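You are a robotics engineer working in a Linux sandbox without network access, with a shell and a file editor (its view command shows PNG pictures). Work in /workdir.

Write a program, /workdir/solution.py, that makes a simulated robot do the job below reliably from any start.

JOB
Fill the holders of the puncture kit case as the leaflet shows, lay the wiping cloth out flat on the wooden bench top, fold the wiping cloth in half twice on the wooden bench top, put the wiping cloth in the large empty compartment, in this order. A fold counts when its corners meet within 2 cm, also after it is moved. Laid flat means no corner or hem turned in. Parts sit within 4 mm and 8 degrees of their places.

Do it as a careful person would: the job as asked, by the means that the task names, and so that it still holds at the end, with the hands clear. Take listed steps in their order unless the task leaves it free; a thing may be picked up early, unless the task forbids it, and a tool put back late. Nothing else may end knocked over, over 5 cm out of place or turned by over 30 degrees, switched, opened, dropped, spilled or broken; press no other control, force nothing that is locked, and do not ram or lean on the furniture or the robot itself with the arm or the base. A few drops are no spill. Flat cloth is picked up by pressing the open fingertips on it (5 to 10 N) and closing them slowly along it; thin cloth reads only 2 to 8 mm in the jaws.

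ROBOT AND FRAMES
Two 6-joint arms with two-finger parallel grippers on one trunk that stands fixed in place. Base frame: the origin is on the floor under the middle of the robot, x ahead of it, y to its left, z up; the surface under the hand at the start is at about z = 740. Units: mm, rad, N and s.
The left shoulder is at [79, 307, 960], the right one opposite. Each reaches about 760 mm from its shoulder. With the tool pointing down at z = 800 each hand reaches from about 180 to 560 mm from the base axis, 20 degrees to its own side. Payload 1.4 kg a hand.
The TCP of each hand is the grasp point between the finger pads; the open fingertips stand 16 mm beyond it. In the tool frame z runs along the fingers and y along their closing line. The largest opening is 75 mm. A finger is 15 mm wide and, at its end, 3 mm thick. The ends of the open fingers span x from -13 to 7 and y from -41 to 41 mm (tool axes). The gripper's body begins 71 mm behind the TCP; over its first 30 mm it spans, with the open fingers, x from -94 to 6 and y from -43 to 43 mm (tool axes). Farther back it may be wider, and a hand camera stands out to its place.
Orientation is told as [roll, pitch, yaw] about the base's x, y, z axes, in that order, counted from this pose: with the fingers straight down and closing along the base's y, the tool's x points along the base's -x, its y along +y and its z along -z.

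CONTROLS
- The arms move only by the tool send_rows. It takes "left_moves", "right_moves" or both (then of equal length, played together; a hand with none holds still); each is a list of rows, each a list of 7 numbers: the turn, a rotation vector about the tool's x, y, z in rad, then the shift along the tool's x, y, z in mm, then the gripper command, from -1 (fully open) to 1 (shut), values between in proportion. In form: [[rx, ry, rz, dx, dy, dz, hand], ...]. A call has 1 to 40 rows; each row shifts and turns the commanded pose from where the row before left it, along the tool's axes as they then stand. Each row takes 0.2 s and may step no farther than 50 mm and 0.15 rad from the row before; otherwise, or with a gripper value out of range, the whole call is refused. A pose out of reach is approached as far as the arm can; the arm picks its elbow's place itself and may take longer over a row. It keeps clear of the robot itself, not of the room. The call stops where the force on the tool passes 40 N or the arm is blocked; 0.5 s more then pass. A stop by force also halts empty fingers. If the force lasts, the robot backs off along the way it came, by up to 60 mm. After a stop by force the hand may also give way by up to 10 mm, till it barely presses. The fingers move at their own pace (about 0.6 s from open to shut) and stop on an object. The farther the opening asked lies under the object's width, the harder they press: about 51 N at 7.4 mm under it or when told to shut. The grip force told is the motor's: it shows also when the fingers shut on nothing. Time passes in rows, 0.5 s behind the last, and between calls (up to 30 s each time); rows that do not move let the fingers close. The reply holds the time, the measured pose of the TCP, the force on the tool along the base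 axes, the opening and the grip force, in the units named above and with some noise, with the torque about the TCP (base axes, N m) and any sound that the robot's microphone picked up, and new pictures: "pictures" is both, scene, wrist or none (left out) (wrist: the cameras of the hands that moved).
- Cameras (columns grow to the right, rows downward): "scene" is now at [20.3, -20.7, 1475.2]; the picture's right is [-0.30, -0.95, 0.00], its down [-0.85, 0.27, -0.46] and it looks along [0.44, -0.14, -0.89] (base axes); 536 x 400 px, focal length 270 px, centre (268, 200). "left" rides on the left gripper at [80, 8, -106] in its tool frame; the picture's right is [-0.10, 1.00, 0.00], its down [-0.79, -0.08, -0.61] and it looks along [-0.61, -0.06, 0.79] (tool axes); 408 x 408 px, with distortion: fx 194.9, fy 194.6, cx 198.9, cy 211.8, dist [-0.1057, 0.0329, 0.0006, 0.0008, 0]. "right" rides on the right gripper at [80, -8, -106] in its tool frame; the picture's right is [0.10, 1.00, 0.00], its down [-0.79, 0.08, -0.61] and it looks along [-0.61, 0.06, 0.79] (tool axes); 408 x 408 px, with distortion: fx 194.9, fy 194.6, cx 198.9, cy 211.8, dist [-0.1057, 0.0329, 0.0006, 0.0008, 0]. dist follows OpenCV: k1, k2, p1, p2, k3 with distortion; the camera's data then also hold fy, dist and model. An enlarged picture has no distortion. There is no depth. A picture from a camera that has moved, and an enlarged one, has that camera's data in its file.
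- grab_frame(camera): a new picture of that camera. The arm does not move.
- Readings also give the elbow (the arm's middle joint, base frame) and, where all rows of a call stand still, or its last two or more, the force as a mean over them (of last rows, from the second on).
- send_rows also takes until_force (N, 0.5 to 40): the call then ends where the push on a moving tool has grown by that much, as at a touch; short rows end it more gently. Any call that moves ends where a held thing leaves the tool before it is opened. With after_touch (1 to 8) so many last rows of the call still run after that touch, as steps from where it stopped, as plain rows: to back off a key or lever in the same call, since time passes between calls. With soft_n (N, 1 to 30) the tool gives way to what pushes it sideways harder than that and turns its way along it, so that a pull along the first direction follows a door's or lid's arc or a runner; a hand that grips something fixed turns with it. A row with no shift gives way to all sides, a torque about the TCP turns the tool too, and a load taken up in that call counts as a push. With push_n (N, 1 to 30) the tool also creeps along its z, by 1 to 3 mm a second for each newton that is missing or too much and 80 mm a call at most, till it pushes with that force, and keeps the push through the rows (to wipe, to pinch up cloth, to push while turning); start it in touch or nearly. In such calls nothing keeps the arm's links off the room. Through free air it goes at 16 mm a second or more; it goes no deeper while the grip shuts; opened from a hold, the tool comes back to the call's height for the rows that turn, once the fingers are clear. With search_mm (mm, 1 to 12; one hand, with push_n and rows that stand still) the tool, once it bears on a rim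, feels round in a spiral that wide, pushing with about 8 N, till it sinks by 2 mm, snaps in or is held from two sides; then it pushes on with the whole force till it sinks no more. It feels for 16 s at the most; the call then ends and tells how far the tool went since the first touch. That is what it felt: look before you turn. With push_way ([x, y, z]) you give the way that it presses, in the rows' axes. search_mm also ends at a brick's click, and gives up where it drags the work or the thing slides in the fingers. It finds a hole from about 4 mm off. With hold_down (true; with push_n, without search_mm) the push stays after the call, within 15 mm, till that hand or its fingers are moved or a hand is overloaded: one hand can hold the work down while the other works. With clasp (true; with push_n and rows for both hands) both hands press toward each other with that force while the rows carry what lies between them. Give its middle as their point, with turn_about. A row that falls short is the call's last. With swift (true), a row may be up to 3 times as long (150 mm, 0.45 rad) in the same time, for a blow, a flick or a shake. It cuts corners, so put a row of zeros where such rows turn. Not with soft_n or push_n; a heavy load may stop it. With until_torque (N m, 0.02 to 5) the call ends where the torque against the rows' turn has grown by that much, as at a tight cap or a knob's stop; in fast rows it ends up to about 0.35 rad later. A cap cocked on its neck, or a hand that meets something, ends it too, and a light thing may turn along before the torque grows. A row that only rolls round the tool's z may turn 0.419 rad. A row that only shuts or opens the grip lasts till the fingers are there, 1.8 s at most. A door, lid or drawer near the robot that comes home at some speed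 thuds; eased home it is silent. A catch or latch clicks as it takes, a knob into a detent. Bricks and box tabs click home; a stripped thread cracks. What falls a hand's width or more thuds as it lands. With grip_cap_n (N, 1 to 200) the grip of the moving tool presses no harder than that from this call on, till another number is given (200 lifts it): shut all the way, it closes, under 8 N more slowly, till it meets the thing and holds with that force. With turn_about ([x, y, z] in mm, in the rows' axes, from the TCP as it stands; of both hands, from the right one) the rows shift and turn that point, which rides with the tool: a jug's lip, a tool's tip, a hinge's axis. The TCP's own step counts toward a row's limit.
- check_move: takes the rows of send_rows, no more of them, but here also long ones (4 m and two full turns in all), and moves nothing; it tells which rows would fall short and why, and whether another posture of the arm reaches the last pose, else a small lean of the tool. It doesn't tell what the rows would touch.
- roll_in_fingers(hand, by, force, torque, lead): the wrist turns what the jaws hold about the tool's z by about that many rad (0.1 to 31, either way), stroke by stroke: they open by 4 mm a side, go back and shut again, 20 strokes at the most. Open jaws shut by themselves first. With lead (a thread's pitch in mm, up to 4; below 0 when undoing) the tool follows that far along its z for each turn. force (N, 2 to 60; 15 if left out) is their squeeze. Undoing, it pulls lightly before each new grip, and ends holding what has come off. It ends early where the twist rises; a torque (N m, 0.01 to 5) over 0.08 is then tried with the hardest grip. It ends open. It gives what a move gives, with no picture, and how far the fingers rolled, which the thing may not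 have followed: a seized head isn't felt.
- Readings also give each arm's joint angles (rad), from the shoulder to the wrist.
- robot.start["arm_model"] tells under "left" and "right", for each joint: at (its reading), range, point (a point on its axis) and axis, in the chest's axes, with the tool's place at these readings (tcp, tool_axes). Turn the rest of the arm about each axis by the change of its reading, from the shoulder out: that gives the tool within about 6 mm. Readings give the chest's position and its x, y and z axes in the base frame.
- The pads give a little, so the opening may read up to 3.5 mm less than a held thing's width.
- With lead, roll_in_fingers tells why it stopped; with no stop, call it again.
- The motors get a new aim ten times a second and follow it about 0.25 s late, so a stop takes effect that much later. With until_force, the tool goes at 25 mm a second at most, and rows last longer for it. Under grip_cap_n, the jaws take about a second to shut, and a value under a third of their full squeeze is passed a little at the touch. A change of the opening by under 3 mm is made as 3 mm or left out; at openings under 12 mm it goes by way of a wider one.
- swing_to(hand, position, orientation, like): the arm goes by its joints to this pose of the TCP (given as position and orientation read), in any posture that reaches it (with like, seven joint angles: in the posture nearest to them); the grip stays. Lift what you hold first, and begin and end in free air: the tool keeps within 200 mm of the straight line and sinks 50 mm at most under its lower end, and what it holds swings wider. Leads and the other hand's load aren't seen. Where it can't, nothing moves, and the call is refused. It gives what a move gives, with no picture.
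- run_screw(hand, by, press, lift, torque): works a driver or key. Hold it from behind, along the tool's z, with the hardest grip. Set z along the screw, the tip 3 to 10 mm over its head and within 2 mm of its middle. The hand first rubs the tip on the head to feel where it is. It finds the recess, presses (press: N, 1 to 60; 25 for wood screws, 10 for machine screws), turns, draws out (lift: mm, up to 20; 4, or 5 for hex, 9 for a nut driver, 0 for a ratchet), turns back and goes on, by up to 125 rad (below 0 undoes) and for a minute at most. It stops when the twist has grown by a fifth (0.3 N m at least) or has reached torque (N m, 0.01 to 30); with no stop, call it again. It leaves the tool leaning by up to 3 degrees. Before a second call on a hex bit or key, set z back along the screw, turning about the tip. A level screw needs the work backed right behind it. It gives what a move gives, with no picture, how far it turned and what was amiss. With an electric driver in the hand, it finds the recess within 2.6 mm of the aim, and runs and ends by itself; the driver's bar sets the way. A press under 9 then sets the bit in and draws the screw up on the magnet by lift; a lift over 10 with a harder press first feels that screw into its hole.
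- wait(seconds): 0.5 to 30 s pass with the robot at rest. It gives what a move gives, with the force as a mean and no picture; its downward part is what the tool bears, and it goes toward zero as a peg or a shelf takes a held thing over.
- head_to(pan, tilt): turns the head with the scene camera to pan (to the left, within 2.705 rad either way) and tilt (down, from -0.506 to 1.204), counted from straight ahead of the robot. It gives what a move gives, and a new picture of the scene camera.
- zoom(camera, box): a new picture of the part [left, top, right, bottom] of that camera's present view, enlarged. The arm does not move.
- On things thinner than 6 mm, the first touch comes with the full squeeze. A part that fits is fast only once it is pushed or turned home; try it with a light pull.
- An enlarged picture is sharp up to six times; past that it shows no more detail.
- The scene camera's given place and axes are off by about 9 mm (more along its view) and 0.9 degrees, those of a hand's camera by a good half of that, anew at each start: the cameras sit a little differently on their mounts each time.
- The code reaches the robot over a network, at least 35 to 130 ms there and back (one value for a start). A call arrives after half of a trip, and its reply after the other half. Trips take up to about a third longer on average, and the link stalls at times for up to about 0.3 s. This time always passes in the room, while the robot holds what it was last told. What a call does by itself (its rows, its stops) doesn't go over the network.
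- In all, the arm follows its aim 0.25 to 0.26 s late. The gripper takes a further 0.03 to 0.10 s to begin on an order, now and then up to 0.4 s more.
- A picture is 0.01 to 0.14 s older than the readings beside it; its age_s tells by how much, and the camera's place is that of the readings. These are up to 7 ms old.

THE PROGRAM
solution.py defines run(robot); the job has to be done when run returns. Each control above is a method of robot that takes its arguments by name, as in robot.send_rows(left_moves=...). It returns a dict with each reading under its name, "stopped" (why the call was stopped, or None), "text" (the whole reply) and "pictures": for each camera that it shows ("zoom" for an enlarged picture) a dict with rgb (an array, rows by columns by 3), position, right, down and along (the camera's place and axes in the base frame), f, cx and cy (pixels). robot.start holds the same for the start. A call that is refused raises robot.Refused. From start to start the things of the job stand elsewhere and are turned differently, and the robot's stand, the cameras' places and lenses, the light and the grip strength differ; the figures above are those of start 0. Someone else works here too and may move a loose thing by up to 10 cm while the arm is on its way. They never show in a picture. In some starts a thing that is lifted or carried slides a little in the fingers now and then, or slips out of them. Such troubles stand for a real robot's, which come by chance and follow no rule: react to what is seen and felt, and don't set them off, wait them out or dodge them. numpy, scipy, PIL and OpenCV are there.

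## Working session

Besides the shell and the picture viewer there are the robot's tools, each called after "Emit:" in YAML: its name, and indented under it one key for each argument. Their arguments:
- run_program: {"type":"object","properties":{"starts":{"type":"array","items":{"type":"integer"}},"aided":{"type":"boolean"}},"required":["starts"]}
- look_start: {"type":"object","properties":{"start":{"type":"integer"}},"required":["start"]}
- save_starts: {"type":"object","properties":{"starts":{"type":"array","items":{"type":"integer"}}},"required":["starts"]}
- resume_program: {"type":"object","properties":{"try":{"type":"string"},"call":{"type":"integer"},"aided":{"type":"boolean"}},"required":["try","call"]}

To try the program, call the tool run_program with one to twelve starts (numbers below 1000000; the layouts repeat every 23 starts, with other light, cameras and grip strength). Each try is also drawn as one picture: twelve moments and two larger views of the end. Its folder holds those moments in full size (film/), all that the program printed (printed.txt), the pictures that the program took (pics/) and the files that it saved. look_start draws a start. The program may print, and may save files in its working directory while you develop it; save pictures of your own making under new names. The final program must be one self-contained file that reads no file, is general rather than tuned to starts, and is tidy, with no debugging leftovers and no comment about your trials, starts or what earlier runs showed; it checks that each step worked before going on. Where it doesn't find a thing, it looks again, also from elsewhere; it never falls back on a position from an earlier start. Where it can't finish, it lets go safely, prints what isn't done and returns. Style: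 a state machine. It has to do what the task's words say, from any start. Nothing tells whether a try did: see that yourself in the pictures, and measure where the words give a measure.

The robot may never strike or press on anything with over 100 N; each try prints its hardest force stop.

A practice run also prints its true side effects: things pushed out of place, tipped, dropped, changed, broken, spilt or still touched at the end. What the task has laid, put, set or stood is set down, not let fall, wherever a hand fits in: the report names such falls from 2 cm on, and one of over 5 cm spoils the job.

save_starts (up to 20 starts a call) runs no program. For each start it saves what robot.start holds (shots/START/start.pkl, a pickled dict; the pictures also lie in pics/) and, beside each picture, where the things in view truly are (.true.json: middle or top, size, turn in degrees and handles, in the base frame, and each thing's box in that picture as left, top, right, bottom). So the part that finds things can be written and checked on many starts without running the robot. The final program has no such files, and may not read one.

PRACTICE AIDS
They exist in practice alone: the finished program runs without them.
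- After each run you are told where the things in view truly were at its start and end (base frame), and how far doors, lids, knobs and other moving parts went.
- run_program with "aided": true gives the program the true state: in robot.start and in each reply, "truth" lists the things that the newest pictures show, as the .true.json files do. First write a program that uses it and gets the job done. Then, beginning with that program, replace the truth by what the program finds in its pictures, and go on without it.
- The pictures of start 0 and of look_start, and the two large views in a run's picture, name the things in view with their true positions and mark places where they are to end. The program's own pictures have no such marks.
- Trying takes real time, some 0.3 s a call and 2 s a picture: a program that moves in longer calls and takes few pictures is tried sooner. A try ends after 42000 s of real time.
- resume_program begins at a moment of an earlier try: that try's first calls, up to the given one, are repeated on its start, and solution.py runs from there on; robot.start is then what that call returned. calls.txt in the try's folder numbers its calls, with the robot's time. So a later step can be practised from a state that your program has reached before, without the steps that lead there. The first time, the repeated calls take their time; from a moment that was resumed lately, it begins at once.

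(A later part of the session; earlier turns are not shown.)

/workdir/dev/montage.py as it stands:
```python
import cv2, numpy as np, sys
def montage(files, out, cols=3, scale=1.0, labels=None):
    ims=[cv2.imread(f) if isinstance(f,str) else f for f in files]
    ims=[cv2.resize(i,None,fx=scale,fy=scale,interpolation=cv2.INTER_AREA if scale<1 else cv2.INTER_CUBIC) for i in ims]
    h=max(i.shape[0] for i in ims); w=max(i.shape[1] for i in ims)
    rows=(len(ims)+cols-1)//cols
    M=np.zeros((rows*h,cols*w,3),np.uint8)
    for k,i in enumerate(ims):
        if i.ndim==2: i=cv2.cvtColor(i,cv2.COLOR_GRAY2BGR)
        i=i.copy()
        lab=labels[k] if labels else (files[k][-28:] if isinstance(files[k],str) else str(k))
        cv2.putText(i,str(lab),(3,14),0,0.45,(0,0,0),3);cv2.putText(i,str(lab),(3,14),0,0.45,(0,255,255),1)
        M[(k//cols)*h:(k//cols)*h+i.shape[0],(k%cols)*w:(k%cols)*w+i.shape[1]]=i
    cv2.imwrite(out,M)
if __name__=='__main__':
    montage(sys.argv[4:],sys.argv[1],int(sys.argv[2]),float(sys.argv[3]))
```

View /workdir/tmp/m1.png

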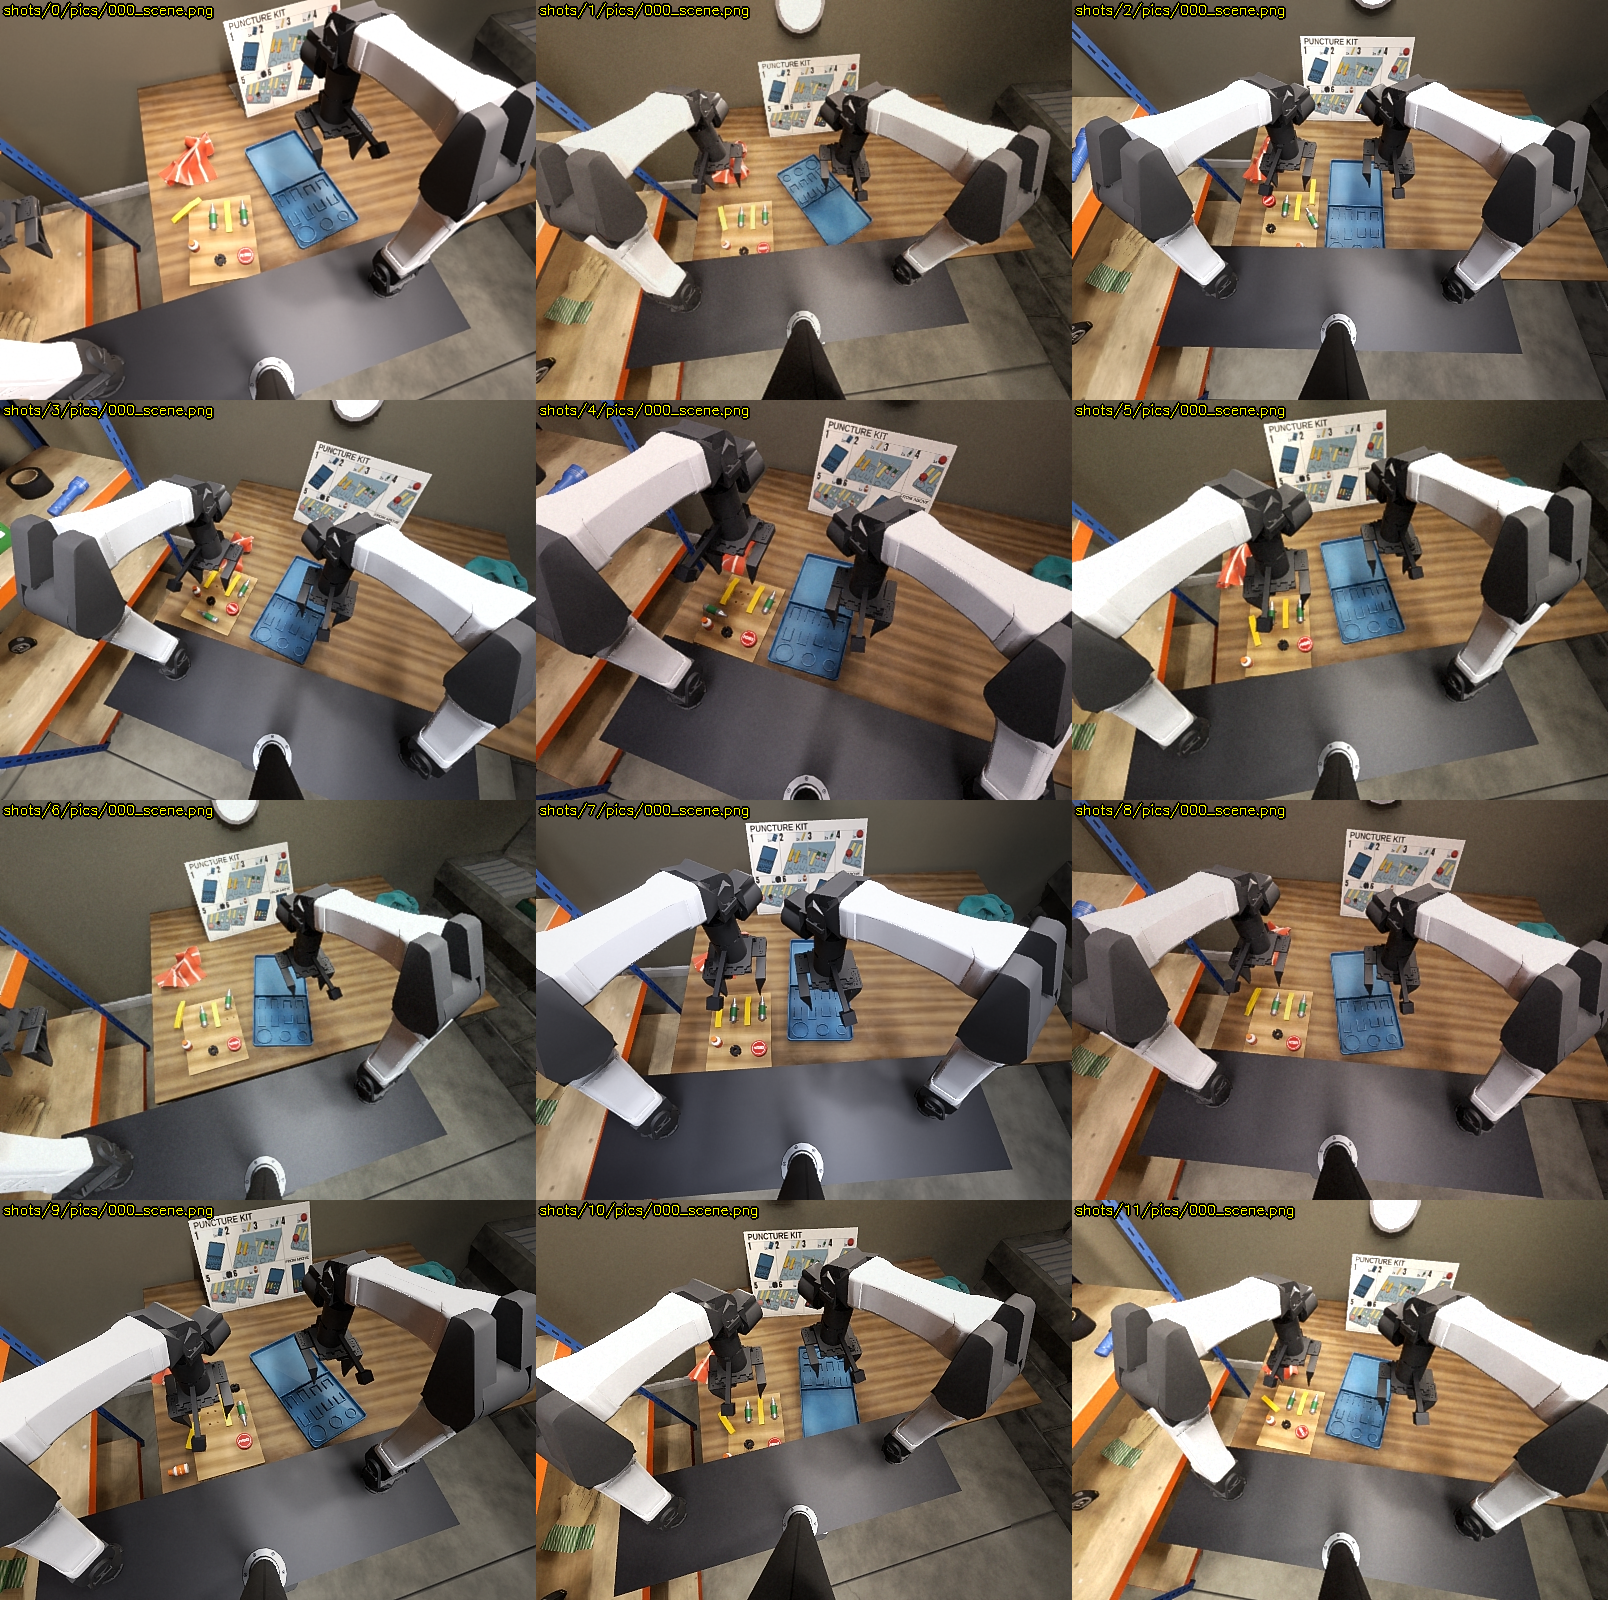

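View /workdir/tmp/m2.png

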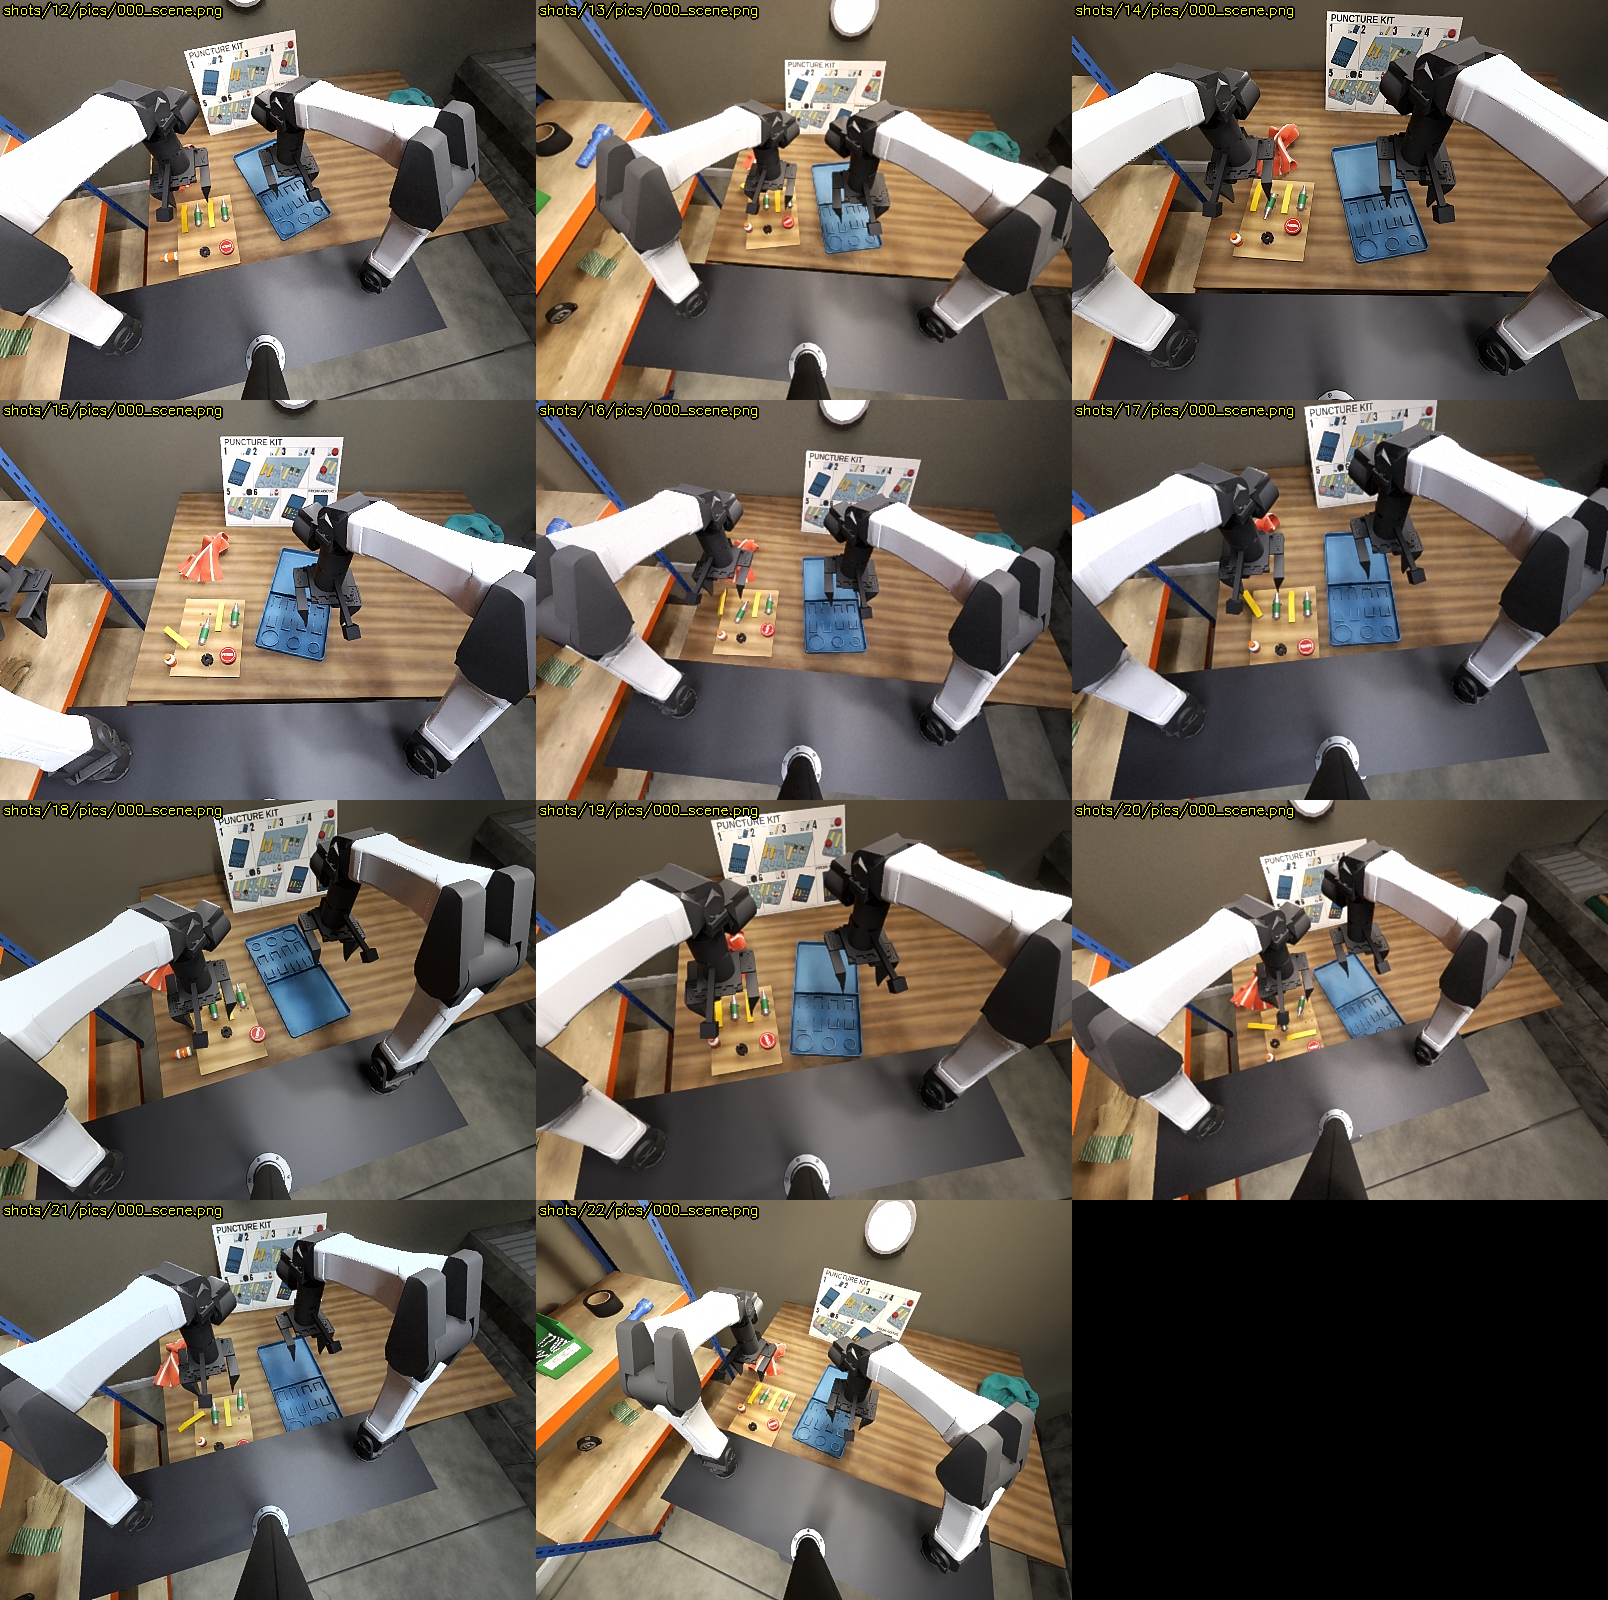

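```bash
cd /workdir && python3 - <<'E'
import json,pickle
for s in range(23):
    L=json.load(open(f'shots/{s}/pics/000_scene.true.json'))['things']
    d=pickle.load(open(f'shots/{s}/start.pkl','rb'))
    print('---',s, 'f',d['pictures']['scene']['f'],d['pictures']['left']['f'],d['pictures']['right']['f'], [ (t['top'],t['size']) for t in L if t['name']=='wooden bench top'])
    print('   ',' | '.join('%s %s y%d t%d'%(t['name'][:3],[int(v) for v in t['centre']],t['yaw'],t['tilt']) for t in L if t['name'] in ('tyre lever','gas cartridge','patch tin','spoke key','glue bottle')))
print(L)
E
cat > solution.py <<'E'
import numpy as np, json
def run(robot):
    s=robot.start
    print(json.dumps(s.get('truth')))
    # move the hands to the sides
    def rows(h,tgt):
        p=np.array(s[h+'_position']); d=np.array(tgt)-p
        n=12
        return [[0,0,0,-d[0]/n,d[1]/n,-d[2]/n,-1]]*n
    r=robot.send_rows(right_moves=rows('right',[300,-420,1000]),pictures='scene')
    print(r['text'])
    r=robot.head_to(pan=s['head pan, tilt'][0],tilt=0.8)
    print(r['text'])
    p=r['pictures']['scene']
    def proj(P):
        d=np.array(P)-p['position']
        return np.array([p['cx']+p['f']*d@p['right']/(d@p['along']),p['cy']+p['f']*d@p['down']/(d@p['along'])])
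    for t in r['truth']['things'] if isinstance(r['truth'],dict) else r['truth']:
        if t['name'] in ('puncture kit case','puncture parts board','wiping cloth'):
            c=proj(t['centre']); w=70 if 'case' in t['name'] else 55
            z=robot.zoom(camera='scene',box=[int(c[0]-w),int(c[1]-w),int(c[0]+w),int(min(400,c[1]+w))])
            print(z['text'],{k:(v if k!='rgb' else v.shape) for k,v in z['pictures']['zoom'].items()})
    z=robot.zoom(camera='scene',box=[180,60,360,220])
    z=robot.zoom(camera='scene',box=[215,90,290,165])
    z=robot.zoom(camera='scene',box=[260,90,335,165])
    z=robot.zoom(camera='scene',box=[215,135,290,210])
    z=robot.zoom(camera='scene',box=[260,135,335,210])
E
```

```text
--- 0 f 270.4 194.9 194.9 []
    tyr [430, 115, 754] y-154 t10 | tyr [375, 1, 755] y-99 t0 | gas [381, 44, 760] y-99 t2 | gas [368, -45, 760] y-99 t2 | pat [240, -18, 760] y-99 t0 | spo [251, 51, 757] y-99 t0 | glu [305, 110, 775] y-87 t0
--- 1 f 202.8 194.9 194.9 [([540.0, -250.0, 740.0], [1220.0, 860.0])]
    tyr [337, 268, 755] y-74 t0 | tyr [330, 153, 755] y-90 t0 | gas [330, 197, 760] y-90 t2 | gas [330, 107, 760] y-90 t2 | pat [200, 114, 760] y-90 t0 | spo [200, 184, 757] y-90 t0 | glu [225, 242, 775] y-52 t0
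--- 2 f 218.7 194.9 194.9 [([540.0, -250.0, 740.0], [1220.0, 860.0])]
    tyr [395, 105, 755] y-90 t0 | tyr [330, 153, 755] y-90 t0 | gas [330, 197, 760] y-90 t2 | gas [284, 100, 760] y-61 t9 | pat [349, 258, 760] y-45 t0 | spo [248, 238, 757] y10 t0 | glu [182, 129, 775] y-170 t0
--- 3 f 224.8 194.9 194.9 [([590.0, -100.0, 740.0], [1220.0, 860.0])]
    tyr [410, 389, 755] y-95 t0 | tyr [403, 299, 755] y-95 t0 | gas [254, 332, 760] y-10 t9 | gas [399, 253, 760] y-95 t2 | pat [306, 260, 760] y-108 t0 | spo [314, 348, 757] y-84 t0 | glu [325, 407, 775] y8 t0
--- 4 f 263.3 194.9 194.9 [([590.0, -100.0, 740.0], [1220.0, 860.0])]
    tyr [377, 389, 755] y-91 t0 | tyr [375, 299, 755] y-91 t0 | gas [295, 396, 760] y173 t9 | gas [374, 252, 760] y-91 t2 | pat [244, 263, 760] y-91 t0 | spo [245, 333, 757] y-91 t0 | glu [247, 392, 775] y-91 t0
--- 5 f 248.1 194.9 194.9 [([590.0, -300.0, 740.0], [1220.0, 860.0])]
    tyr [327, 201, 755] y-78 t0 | tyr [369, 103, 755] y-94 t0 | gas [371, 147, 760] y-94 t2 | gas [366, 57, 760] y-94 t2 | pat [254, 51, 760] y-81 t0 | spo [264, 117, 757] y52 t0 | glu [227, 219, 775] y13 t0
--- 6 f 231.4 194.9 194.9 []
    tyr [475, 170, 754] y-110 t18 | tyr [439, 48, 755] y-89 t0 | gas [438, 92, 760] y-89 t2 | gas [484, -6, 760] y-105 t7 | pat [310, 6, 760] y-89 t0 | spo [308, 76, 757] y-89 t0 | glu [342, 152, 775] y-35 t0
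--- 7 f 244.3 194.9 194.9 [([590.0, -250.0, 740.0], [1220.0, 860.0])]
    tyr [369, 239, 755] y-90 t0 | tyr [370, 149, 755] y-90 t0 | gas [370, 193, 760] y-90 t2 | gas [370, 103, 760] y-90 t2 | pat [240, 110, 760] y-90 t0 | spo [240, 180, 757] y-90 t0 | glu [265, 233, 775] y167 t0
--- 8 f 238.5 194.9 194.9 [([590.0, -200.0, 740.0], [1220.0, 860.0])]
    tyr [362, 328, 752] y75 t21 | tyr [356, 201, 755] y-89 t0 | gas [355, 245, 760] y-89 t2 | gas [357, 155, 760] y-89 t2 | pat [227, 160, 760] y-89 t0 | spo [253, 217, 757] y157 t0 | glu [225, 289, 775] y-89 t0
--- 9 f 260.0 194.9 194.9 [([590.0, -400.0, 740.0], [1220.0, 860.0])]
    tyr [338, 110, 755] y-113 t0 | tyr [380, 3, 755] y-90 t0 | gas [520, 53, 751] y-37 t135 | gas [355, -43, 760] y90 t7 | pat [266, -28, 760] y-91 t0 | spo [451, -41, 755] y-16 t29 | glu [238, 167, 753] y0 t90
--- 10 f 218.4 194.9 194.9 [([540.0, -350.0, 740.0], [1220.0, 860.0])]
    tyr [309, 177, 754] y-63 t16 | tyr [321, 52, 755] y-96 t0 | gas [326, 95, 760] y-96 t2 | gas [316, 6, 760] y-96 t2 | pat [188, 27, 760] y-96 t0 | spo [212, 110, 757] y169 t0 | glu [182, 177, 775] y125 t0
--- 11 f 209.6 194.9 194.9 [([590.0, -200.0, 740.0], [1220.0, 860.0])]
    tyr [367, 325, 754] y-34 t12 | tyr [385, 202, 755] y-93 t0 | gas [387, 245, 760] y-93 t2 | gas [383, 155, 760] y-93 t2 | pat [268, 177, 760] y42 t0 | spo [289, 240, 757] y93 t0 | glu [291, 293, 775] y-9 t0
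--- 12 f 225.6 194.9 194.9 [([590.0, -300.0, 740.0], [1220.0, 860.0])]
    tyr [380, 193, 755] y-90 t0 | tyr [380, 103, 755] y-90 t0 | gas [380, 147, 760] y-90 t2 | gas [380, 57, 760] y-90 t2 | pat [250, 64, 760] y-90 t0 | spo [250, 134, 757] y-90 t0 | glu [257, 246, 753] y180 t90
--- 13 f 213.4 194.9 194.9 [([640.0, -250.0, 740.0], [1220.0, 860.0])]
    tyr [478, 270, 755] y139 t0 | tyr [447, 151, 755] y-80 t0 | gas [439, 194, 760] y-80 t2 | gas [454, 105, 760] y-80 t2 | pat [352, 98, 760] y-52 t0 | spo [321, 170, 757] y-160 t0 | glu [317, 236, 775] y-124 t0
--- 14 f 278.3 194.9 194.9 [([640.0, -250.0, 740.0], [1220.0, 860.0])]
    tyr [464, 243, 755] y-94 t0 | tyr [458, 154, 755] y-94 t0 | gas [427, 200, 760] y79 t16 | gas [455, 108, 760] y-94 t1 | pat [362, 126, 760] y83 t0 | spo [330, 193, 757] y-94 t0 | glu [318, 270, 775] y12 t0
--- 15 f 268.6 194.9 194.9 [([640.0, -250.0, 740.0], [1220.0, 860.0])]
    tyr [374, 264, 755] y142 t11 | tyr [443, 142, 755] y-92 t0 | gas [387, 181, 760] y-98 t0 | gas [442, 96, 760] y-92 t2 | pat [312, 108, 760] y-92 t0 | spo [303, 165, 757] y83 t0 | glu [297, 261, 775] y48 t0
--- 16 f 230.1 194.9 194.9 [([590.0, -200.0, 740.0], [1220.0, 860.0])]
    tyr [403, 330, 751] y-84 t46 | tyr [404, 203, 755] y-87 t0 | gas [363, 248, 760] y-102 t2 | gas [406, 156, 760] y-87 t2 | pat [306, 145, 760] y-5 t0 | spo [273, 228, 757] y-87 t0 | glu [270, 287, 775] y-87 t0
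--- 17 f 269.7 194.9 194.9 [([540.0, -300.0, 740.0], [1220.0, 860.0])]
    tyr [371, 211, 755] y-60 t0 | tyr [351, 94, 755] y-91 t0 | gas [352, 138, 760] y-91 t2 | gas [350, 48, 760] y-91 t2 | pat [220, 57, 760] y-91 t0 | spo [221, 127, 757] y-91 t0 | glu [232, 195, 775] y37 t0
--- 18 f 261.5 194.9 194.9 [([590.0, -400.0, 740.0], [1220.0, 860.0])]
    tyr [417, 121, 751] y-80 t27 | tyr [401, -4, 755] y-90 t0 | gas [401, 40, 760] y-90 t2 | gas [416, -50, 760] y-89 t2 | pat [280, -66, 760] y153 t0 | spo [314, 18, 757] y-87 t0 | glu [291, 154, 753] y1 t90
--- 19 f 268.8 194.9 194.9 [([590.0, -300.0, 740.0], [1220.0, 860.0])]
    tyr [398, 185, 755] y-89 t0 | tyr [399, 95, 755] y-89 t0 | gas [398, 139, 760] y-89 t2 | gas [399, 49, 760] y-89 t2 | pat [279, 52, 760] y15 t0 | spo [268, 125, 757] y-89 t0 | glu [298, 195, 775] y-83 t0
--- 20 f 211.3 194.9 194.9 [([540.0, -350.0, 740.0], [1220.0, 860.0])]
    tyr [321, 177, 754] y158 t9 | tyr [251, 43, 755] y-3 t0 | gas [320, 98, 760] y-88 t2 | gas [358, 24, 760] y68 t0 | pat [193, 10, 760] y-88 t0 | spo [245, 138, 757] y-81 t0 | glu [196, 158, 775] y34 t0
--- 21 f 215.5 194.9 194.9 [([540.0, -350.0, 740.0], [1220.0, 860.0])]
    tyr [309, 179, 754] y17 t11 | tyr [309, 54, 755] y-95 t0 | gas [313, 97, 760] y-95 t2 | gas [338, 3, 760] y-101 t9 | pat [177, 26, 760] y-95 t0 | spo [198, 103, 757] y41 t0 | glu [225, 152, 775] y-173 t0
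--- 22 f 204.0 194.9 194.9 [([590.0, -100.0, 740.0], [1220.0, 860.0])]
    tyr [376, 385, 755] y-91 t0 | tyr [374, 295, 755] y-91 t0 | gas [375, 338, 760] y-91 t2 | gas [373, 248, 760] y-91 t2 | pat [268, 251, 760] y-46 t0 | spo [236, 325, 757] y-61 t0 | glu [286, 395, 775] y-111 t0
[{'name': 'puncture kit case', 'centre': [432.0, 53.0, 751.0], 'size': [200.0, 390.0, 22.0], 'yaw': -95.0, 'tilt': 0, 'foot_top_z': [740.0, 762.0], 'box': [256, 164, 320, 259]}, {'name': 'tyre lever', 'centre': [376.0, 385.0, 755.0], 'size': [18.0, 104.0, 12.0], 'yaw': -91.0, 'tilt': 0, 'foot_top_z': [749.0, 761.0], 'box': [212, 184, 227, 205]}, {'name': 'tyre lever', 'centre': [374.0, 295.0, 755.0], 'size': [18.0, 104.0, 12.0], 'yaw': -91.0, 'tilt': 0, 'foot_top_z': [749.0, 761.0], 'box': [231, 190, 245, 211]}, {'name': 'gas cartridge', 'centre': [375.0, 338.0, 760.0], 'size': [22.0, 86.0, 22.0], 'yaw': -91.0, 'tilt': 2, 'foot_top_z': [749.0, 771.0], 'box': [222, 188, 234, 205]}, {'name': 'gas cartridge', 'centre': [373.0, 248.0, 760.0], 'size': [22.0, 86.0, 22.0], 'yaw': -91.0, 'tilt': 2, 'foot_top_z': [749.0, 771.0], 'box': [242, 194, 253, 212]}, {'name': 'patch tin', 'centre': [268.0, 251.0, 760.0], 'size': [47.0, 47.0, 22.0], 'yaw': -46.0, 'tilt': 0, 'foot_top_z': [749.0, 771.0], 'box': [231, 218, 244, 231]}, {'name': 'spoke key', 'centre': [236.0, 325.0, 757.0], 'size': [32.0, 32.0, 16.0], 'yaw': -61.0, 'tilt': 0, 'foot_top_z': [749.0, 765.0], 'box': [212, 222, 221, 231]}, {'name': 'glue bottle', 'centre': [286.0, 395.0, 775.0], 'size': [26.0, 26.0, 52.0], 'yaw': -111.0, 'tilt': 0, 'foot_top_z': [749.0, 801.0], 'box': [202, 204, 211, 214]}, {'name': 'wiping cloth', 'centre': [595.0, 408.0, 756.0], 'corners': [[527.0, 317.0, 741.0], [682.0, 374.0, 750.0], [534.0, 515.0, 741.0], [484.0, 471.0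, 742.0]], 'top_z': 788.0, 'own_corners': [[633.0, 449.0, 741.0], [672.0, 394.0, 741.0], [527.0, 317.0, 741.0], [534.0, 515.0, 741.0]], 'lies_open': 0.3, 'box': [212, 142, 251, 176]}, {'name': 'wooden bench top', 'top': [590.0, -100.0, 740.0], 'size': [1220.0, 860.0], 'yaw': -90.0}, {'name': 'large empty compartment', 'top': [528.0, 44.0, 744.0], 'size': [192.0, 190.0], 'yaw': -95.0}, {'name': 'puncture parts board', 'centre': [314.0, 318.0, 746.0], 'size': [190.0, 250.0, 13.0], 'yaw': -91.0, 'tilt': 0, 'foot_top_z': [740.0, 753.0], 'box': [192, 181, 260, 247]}]
```

Emit:
run_program:
  starts: [0]
  aided: true

```text
start 0: the program ran to its end; ended at 5 s after 10 calls; force stops 0; side effects: none; picture: runs/004_start0/film.png
truly, at the start (base frame, mm): puncture kit case middle [422.0, -237.0, 751.0], turned -80.0 degrees; tyre lever middle [430.0, 115.0, 754.0], turned -154.0 degrees; tyre lever middle [375.0, 1.0, 755.0], turned -99.0 degrees; gas cartridge middle [381.0, 44.0, 760.0], turned -99.0 degrees; gas cartridge middle [368.0, -45.0, 760.0], turned -99.0 degrees; patch tin middle [240.0, -18.0, 760.0], turned -99.0 degrees; spoke key middle [251.0, 51.0, 757.0], turned -99.0 degrees; glue bottle middle [305.0, 110.0, 775.0], turned -87.0 degrees; wiping cloth middle [620.0, 58.0, 755.0], its own corners [[685.0, 81.0, 741.0], [686.0, 8.0, 741.0], [523.0, 1.0, 743.0], [595.0, 186.0, 741.0]], 31% lying open; large empty compartment top [516.0, -221.0, 744.0], turned -80.0 degrees; torch middle [439.0, 594.0, 970.0], turned 1.0 degrees; puncture parts board middle [319.0, 31.0, 746.0], turned -99.0 degrees
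truly, at the end (base frame, mm): puncture kit case middle [422.0, -237.0, 751.0], turned -80.0 degrees; tyre lever middle [430.0, 115.0, 754.0], turned -154.0 degrees; tyre lever middle [375.0, 1.0, 755.0], turned -99.0 degrees; gas cartridge middle [381.0, 44.0, 760.0], turned -99.0 degrees; gas cartridge middle [368.0, -45.0, 760.0], turned -99.0 degrees; patch tin middle [240.0, -18.0, 760.0], turned -99.0 degrees; spoke key middle [251.0, 51.0, 757.0], turned -99.0 degrees; glue bottle middle [305.0, 110.0, 775.0], turned -87.0 degrees; wiping cloth middle [620.0, 58.0, 755.0], its own corners [[685.0, 81.0, 741.0], [686.0, 8.0, 741.0], [523.0, 1.0, 743.0], [595.0, 186.0, 741.0]], 31% lying open; wooden bench top top [590.0, -400.0, 740.0], turned -90.0 degrees; large empty compartment top [516.0, -221.0, 744.0], turned -80.0 degrees; torch middle [439.0, 594.0, 970.0], turned 1.0 degrees; puncture parts board middle [319.0, 31.0, 746.0], turned -99.0 degrees
], "yaw": -99.0, "tilt": 0, "foot_top_z": [740.0, 753.0]}]
clock: 3.0
left_position: [298.4, 401.6, 959.0]
left_orientation: [0.017, 0.003, 0.002]
left_wrist_force: [0.7, -0.1, 0.3]
left_torque: [-0.04, 0.0, -0.03]
left_grip_width: 74.9
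left_grip_force: 0.0
left_joint angles: [-0.337, 0.106, 0.0, 1.798, 1.234, 1.588, -0.333]
left_elbow: [105.0, 316.0, 1221.9]
right_position: [298.0, -419.9, 1001.2]
right_orientation: [-0.01, 0.0, -0.003]
right_wrist_force: [-1.4, 0.7, -0.4]
right_torque: [-0.05, 0.02, -0.02]
right_grip_width: 74.9
right_grip_force: 0.1
right_joint angles: [-0.398, 0.129, 0.0, 1.604, 1.405, 1.58, -0.394]
right_elbow: [110.0, -320.9, 1222.0]
right joints allow a turn about the tool's z of: [2.618, -1.745]
chest position: [-0.1, 0.0, 959.9]
chest axes: [[1.0, 0.0, 0.0], [0.0, 1.0, 0.0], [0.0, 0.0, 1.0]]
head pan, tilt: [-0.304, 1.093]
clock: 4.3
left_position: [298.4, 401.6, 959.0]
left_orientation: [0.017, 0.003, 0.002]
left_wrist_force: [0.4, 0.4, -0.1]
left_torque: [0.01, -0.01, 0.0]
left_grip_width: 74.9
left_grip_force: 0.1
left_joint angles: [-0.337, 0.106, 0.0, 1.798, 1.234, 1.588, -0.333]
left_elbow: [105.0, 316.0, 1221.9]
right_position: [298.1, -420.9, 1001.5]
right_orientation: [-0.01, -0.002, -0.003]
right_wrist_force: [-0.9, 0.5, 0.0]
right_torque: [-0.03, 0.02, -0.03]
right_grip_width: 74.9
right_grip_force: 0.1
right_joint angles: [-0.4, 0.129, 0.0, 1.602, 1.405, 1.581, -0.396]
right_elbow: [110.0, -320.9, 1222.0]
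chest position: [-0.1, 0.0, 959.9]
chest axes: [[1.0, 0.0, 0.0], [0.0, 1.0, 0.0], [0.0, 0.0, 1.0]]
head pan, tilt: [-0.304, 0.801]
2.86 times; it has an f, cx and cy of its own {'position': array([  39.4,  -26.7, 1498.6]), 'right': array([-0.2985, -0.9544,  0.    ]), 'down': array([-0.685 ,  0.2142, -0.6963]), 'along': array([ 0.6646, -0.2078, -0.7177]), 'f': 772.7, 'cx': 188.0, 'cy': 2.9, 'age_s': 0.14, 'rgb': (400, 536, 3)}
3.64 times; it has an f, cx and cy of its own {'position': array([  39.4,  -26.7, 1498.6]), 'right': array([-0.2985, -0.9544,  0.    ]), 'down': array([-0.685 ,  0.2142, -0.6964]), 'along': array([ 0.6646, -0.2078, -0.7177]), 'f': 983.4, 'cx': 548.0, 'cy': 50.9, 'age_s': 0.13, 'rgb': (400, 536, 3)}
3.64 times; it has an f, cx and cy of its own {'position': array([  39.4,  -26.7, 1498.6]), 'right': array([-0.2985, -0.9544,  0.    ]), 'down': array([-0.685 ,  0.2142, -0.6964]), 'along': array([ 0.6646, -0.2078, -0.7177]), 'f': 983.4, 'cx': 460.7, 'cy': -272.7, 'age_s': 0.139, 'rgb': (400, 536, 3)}
```

```bash
cd /workdir && ls -R runs/004_start0; cat runs/004_start0/calls.txt; head -c 2500 runs/004_start0/printed.txt; python3 dev/montage.py tmp/m1.png 3 1 runs/004_start0/pics/*zoom*.png
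```

```text
runs/004_start0:
calls.txt
film
film.png
pics
printed.txt
solution.py

runs/004_start0/film:
00_0s.png
01_0s.png
02_3s.png
03_3s.png
04_3s.png
05_3s.png
06_4s.png
07_4s.png
08_4s.png
09_4s.png
10_5s.png
11_5s.png

runs/004_start0/pics:
000_left.json
000_left.png
000_right.json
000_right.png
000_scene.json
000_scene.png
001_scene.json
001_scene.png
002_scene.json
002_scene.png
003_zoom.json
003_zoom.png
004_zoom.json
004_zoom.png
005_zoom.json
005_zoom.png
006_zoom.json
006_zoom.png
007_zoom.json
007_zoom.png
008_zoom.json
008_zoom.png
009_zoom.json
009_zoom.png
010_zoom.json
010_zoom.png
1 3.0 s send_rows
2 4.3 s head_to
3 4.4 s zoom
4 4.5 s zoom
5 4.6 s zoom
6 4.7 s zoom
7 4.8 s zoom
8 5.0 s zoom
9 5.1 s zoom
10 5.2 s zoom
[{"name": "puncture kit case", "centre": [422.0, -237.0, 751.0], "size": [200.0, 390.0, 22.0], "yaw": -80.0, "tilt": 0, "foot_top_z": [740.0, 762.0]}, {"name": "tyre lever", "centre": [430.0, 115.0, 754.0], "size": [18.0, 104.0, 12.0], "yaw": -154.0, "tilt": 10, "foot_top_z": [740.0, 769.0]}, {"name": "tyre lever", "centre": [375.0, 1.0, 755.0], "size": [18.0, 104.0, 12.0], "yaw": -99.0, "tilt": 0, "foot_top_z": [749.0, 761.0]}, {"name": "gas cartridge", "centre": [381.0, 44.0, 760.0], "size": [22.0, 86.0, 22.0], "yaw": -99.0, "tilt": 2, "foot_top_z": [749.0, 771.0]}, {"name": "gas cartridge", "centre": [368.0, -45.0, 760.0], "size": [22.0, 86.0, 22.0], "yaw": -99.0, "tilt": 2, "foot_top_z": [749.0, 771.0]}, {"name": "patch tin", "centre": [240.0, -18.0, 760.0], "size": [47.0, 47.0, 22.0], "yaw": -99.0, "tilt": 0, "foot_top_z": [749.0, 771.0]}, {"name": "spoke key", "centre": [251.0, 51.0, 757.0], "size": [32.0, 32.0, 16.0], "yaw": -99.0, "tilt": 0, "foot_top_z": [749.0, 765.0]}, {"name": "glue bottle", "centre": [305.0, 110.0, 775.0], "size":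 [26.0, 26.0, 52.0], "yaw": -87.0, "tilt": 0, "foot_top_z": [749.0, 801.0]}, {"name": "wiping cloth", "centre": [620.0, 58.0, 755.0], "corners": [[523.0, 1.0, 743.0], [694.0, 2.0, 774.0], [595.0, 186.0, 741.0], [534.0, 153.0, 743.0]], "top_z": 801.0, "own_corners": [[685.0, 81.0, 741.0], [686.0, 8.0, 741.0], [523.0, 1.0, 743.0], [595.0, 186.0, 741.0]], "lies_open": 0.31}, {"name": "large empty compartment", "top": [516.0, -221.0, 744.0], "size": [192.0, 190.0], "yaw": -80.0}, {"name": "torch", "centre": [439.0, 594.0, 970.0], "size": [167.0, 44.0, 44.0], "yaw": 1.0, "tilt": 0, "foot_top_z": [948.0, 992.0], "handles": [[415.0, 593.0, 966.0]]}, {"name": "puncture parts board", "centre": [319.0, 31.0, 746.0], "size": [190.0, 250.0, 13.0], "yaw": -99.0, "tilt": 0, "foot_top_z": [740.0, 753.0]}]
clock: 3.0
left_position: [298.4, 401.6, 959.0]
left_orientation: [0.017, 0.003, 0.002]
left_wrist_force: [0.7, -0.1, 0.3]
left_torque: [-0.04, 0.0, -0.03]
left_grip_width: 74.9
left_grip_force: 0.0
left_joint angles: [-0.337, 0.106, 0.0, 1.798, 1.234, 1.588, -0.333]
left_elbow: [105.0, 316.0, 1221.9]
right_position: [298.0, -419.9, 1001.2]
right_orientation: [-0.01, 0.0, -0.003]
right_wrist_force: [-1.4, 0.7, -0.4]
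right_torque: [-0.05, 0.02, -0.02]
right_grip_width: 74.9
right_grip_force: 0.1
right_joint angles: [-0.398, 0.129, 0.0, 1.604, 1.405, 1.58, -0.394]
right_elbow: [110.0, -320.9, 1222.0]
right joints allow a turn about t
```

View /workdir/tmp/m1.png

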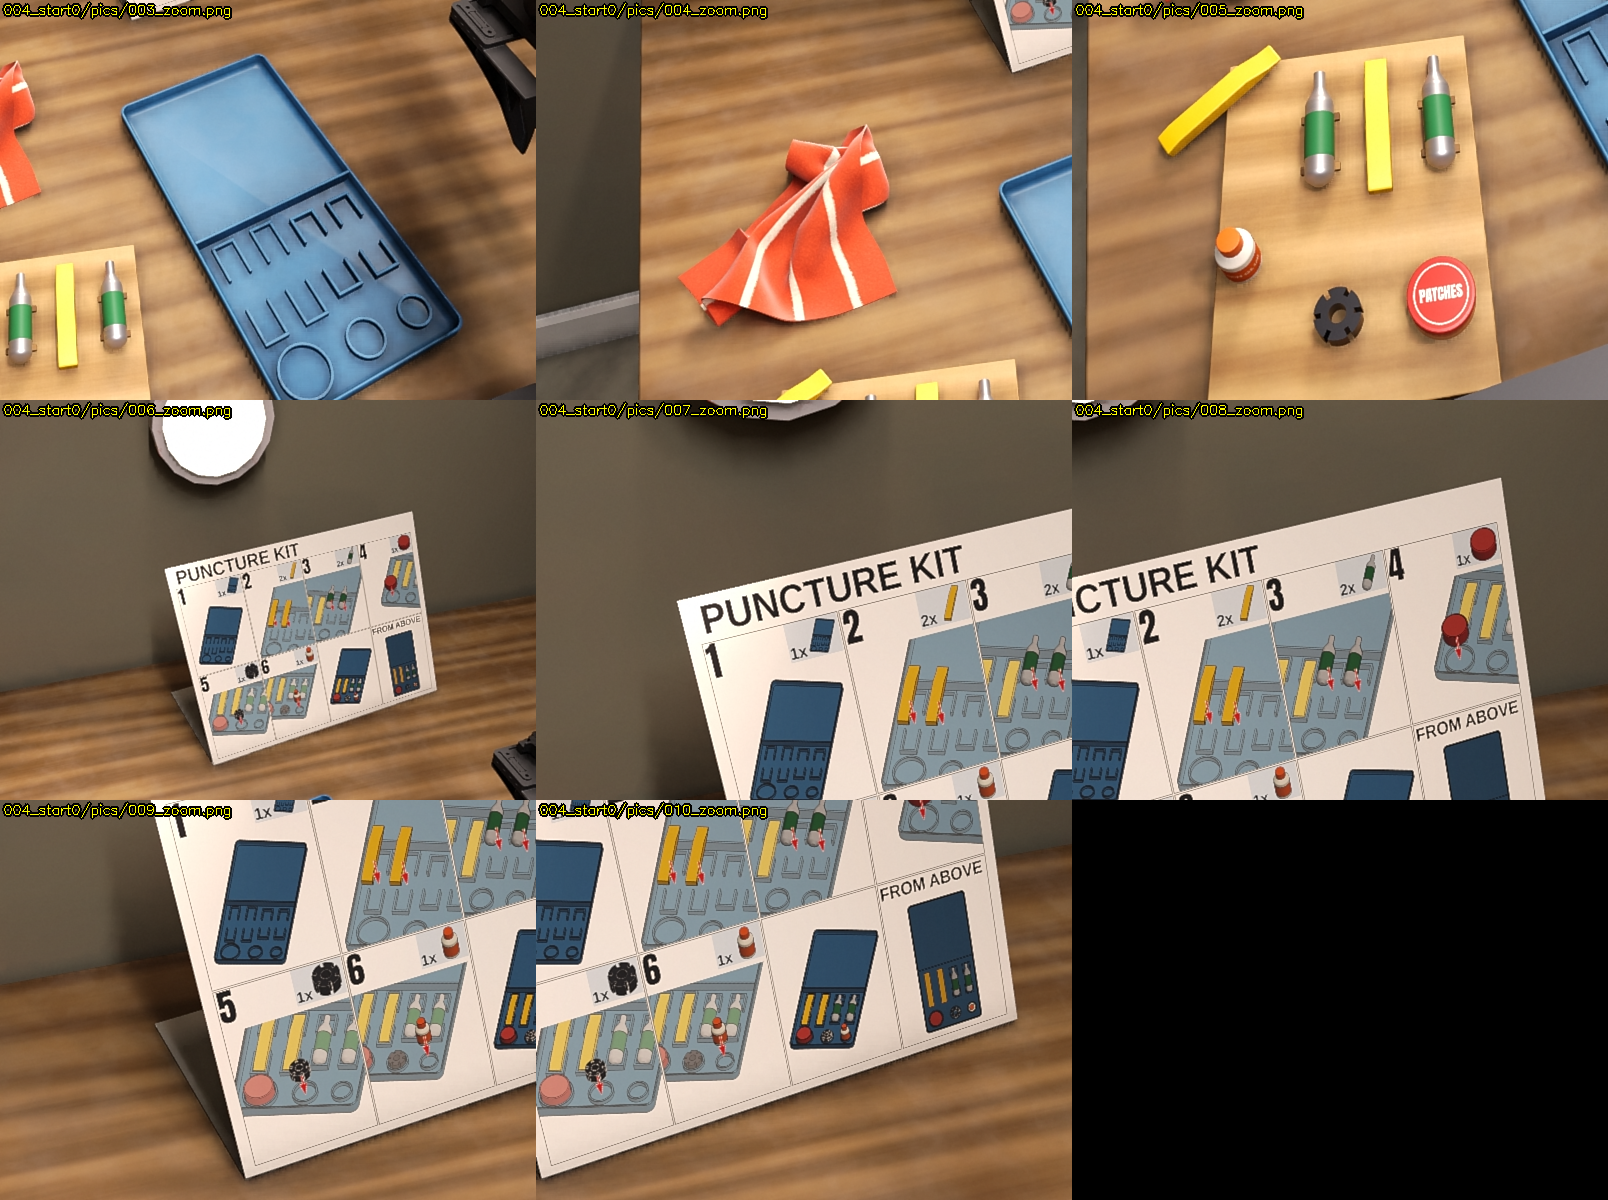

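View /workdir/runs/004_start0/film.png

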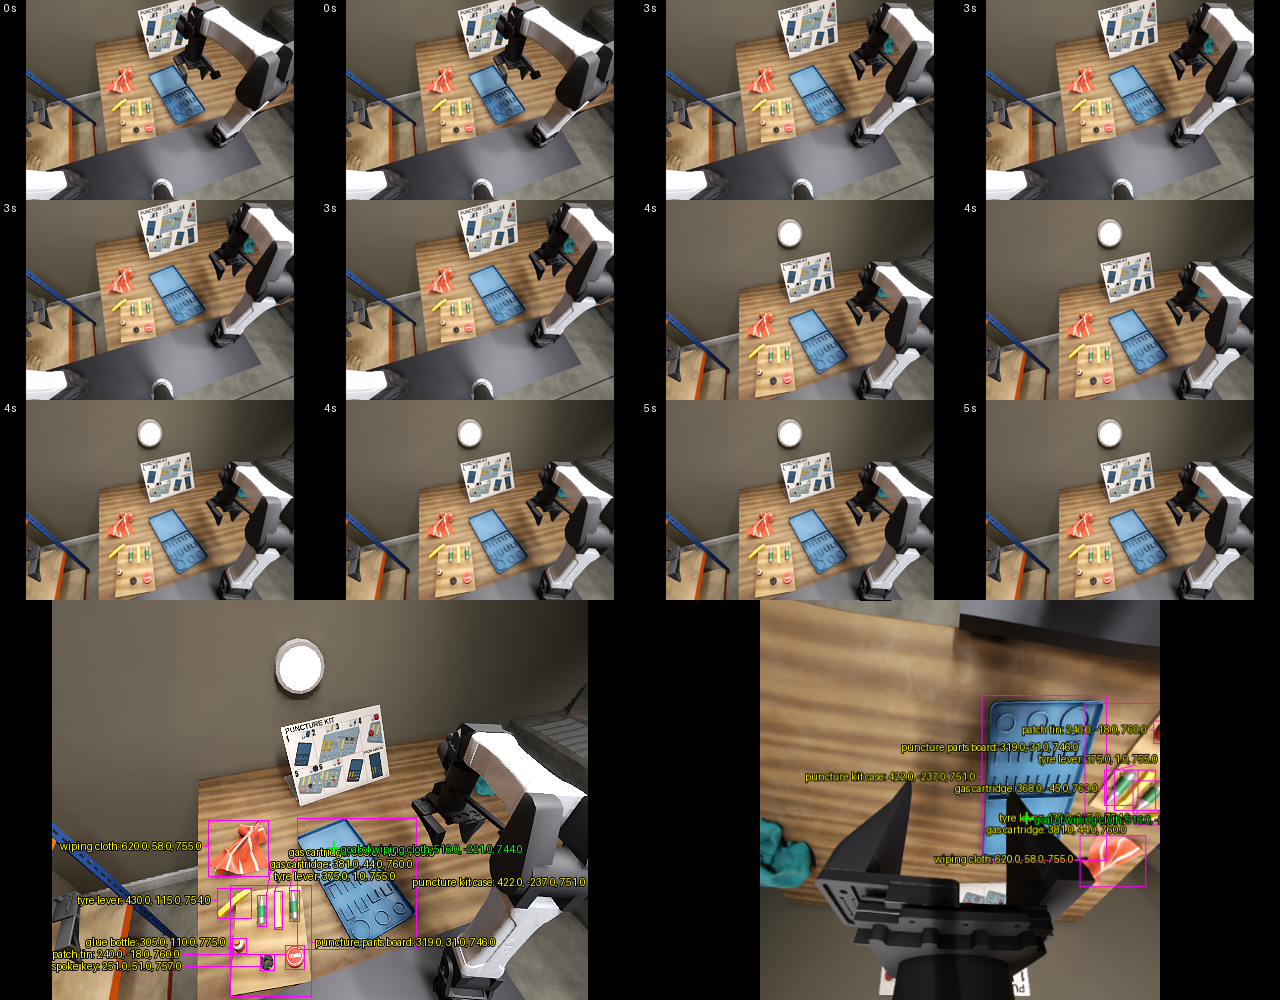

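```bash
cd /workdir && cat > dev/k0.py <<'E'
import pickle, numpy as np
from scipy.spatial.transform import Rotation as Ro
np.set_printoptions(precision=3,suppress=True,linewidth=150)
for s in (0,1,5):
  d=pickle.load(open(f'shots/{s}/start.pkl','rb'))
  for h in ('left','right'):
    m=d['arm_model'][h]
    q=np.array([0,0,0,np.pi/2,0,np.pi/2,0])
    T=np.eye(4); out=[]
    for i in range(7):
        if i==2: continue
        a=np.array(m['axis'][i]);a/=np.linalg.norm(a);p=np.array(m['point'][i])
        out.append(np.r_[T[:3,:3]@p+T[:3,3],T[:3,:3]@a])
        R=Ro.from_rotvec(a*(q[i]-m['at'][i])).as_matrix()
        M=np.eye(4);M[:3,:3]=R;M[:3,3]=p-R@p
        T=T@M
    print(h);print(np.array(out)) if s==0 else 0; print(T[:3,:3]@m['tcp']+T[:3,3]); print((T[:3,:3]@np.array(m['tool_axes']).T).ravel())
# plate edge
d=pickle.load(open(f'shots/2/start.pkl','rb'));p=d['pictures']['scene']
for z in (880,890,900):
  for u,v in ((200,247),(400,249),(85,347),(449,353)):
    r=p['along']+p['right']*(u-p['cx'])/p['f']+p['down']*(v-p['cy'])/p['f']
    print(z,p['position']+r*(z-p['position'][2])/r[2])
E
python3 dev/k0.py
```

```text
left
[[ 60.    300.    -40.9     0.      0.     -1.   ]
 [ 80.019 299.986   0.      0.      1.      0.   ]
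 [ 80.053 299.978 264.008   0.      1.     -0.   ]
 [325.013 299.933 323.95    0.      1.     -0.   ]
 [399.024 300.002 363.499  -0.      0.      1.   ]
 [434.318 299.969 323.97   -1.      0.      0.   ]]
[565.261 300.008 279.944]
[ 0.  0.  1. -0.  1. -0. -1. -0. -0.]
right
[[  60.    -300.     -40.9      0.       0.       1.   ]
 [  80.008 -299.998    0.      -0.       1.       0.   ]
 [  79.969 -300.006  263.976   -0.       1.       0.   ]
 [ 325.012 -299.967  324.002   -0.       1.       0.   ]
 [ 399.076 -299.962  363.529   -0.      -0.      -1.   ]
 [ 434.315 -299.955  323.967    1.       0.      -0.   ]]
[ 565.304 -299.924  280.029]
[-0. -0.  1. -0.  1.  0. -1. -0. -0.]
left
[565.335 299.989 279.93 ]
[-0.  0.  1.  0.  1. -0. -1.  0. -0.]
right
[ 565.319 -299.93   280.029]
[ 0. -0.  1.  0.  1.  0. -1.  0.  0.]
left
[565.333 299.947 279.899]
[-0.  0.  1. -0.  1. -0. -1. -0.  0.]
right
[ 565.383 -300.027  280.016]
[-0. -0.  1. -0.  1.  0. -1. -0. -0.]
880 [154.814 188.298 880.   ]
880 [ 158.383 -354.37   880.   ]
880 [-77.382 415.938 880.   ]
880 [ -75.049 -408.443  880.   ]
890 [152.544 185.14  890.   ]
890 [ 156.054 -348.372  890.   ]
890 [-75.734 408.938 890.   ]
890 [ -73.441 -401.533  890.   ]
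900 [150.275 181.982 900.   ]
900 [ 153.724 -342.375  900.   ]
900 [-74.086 401.939 900.   ]
900 [ -71.832 -394.623  900.   ]
```

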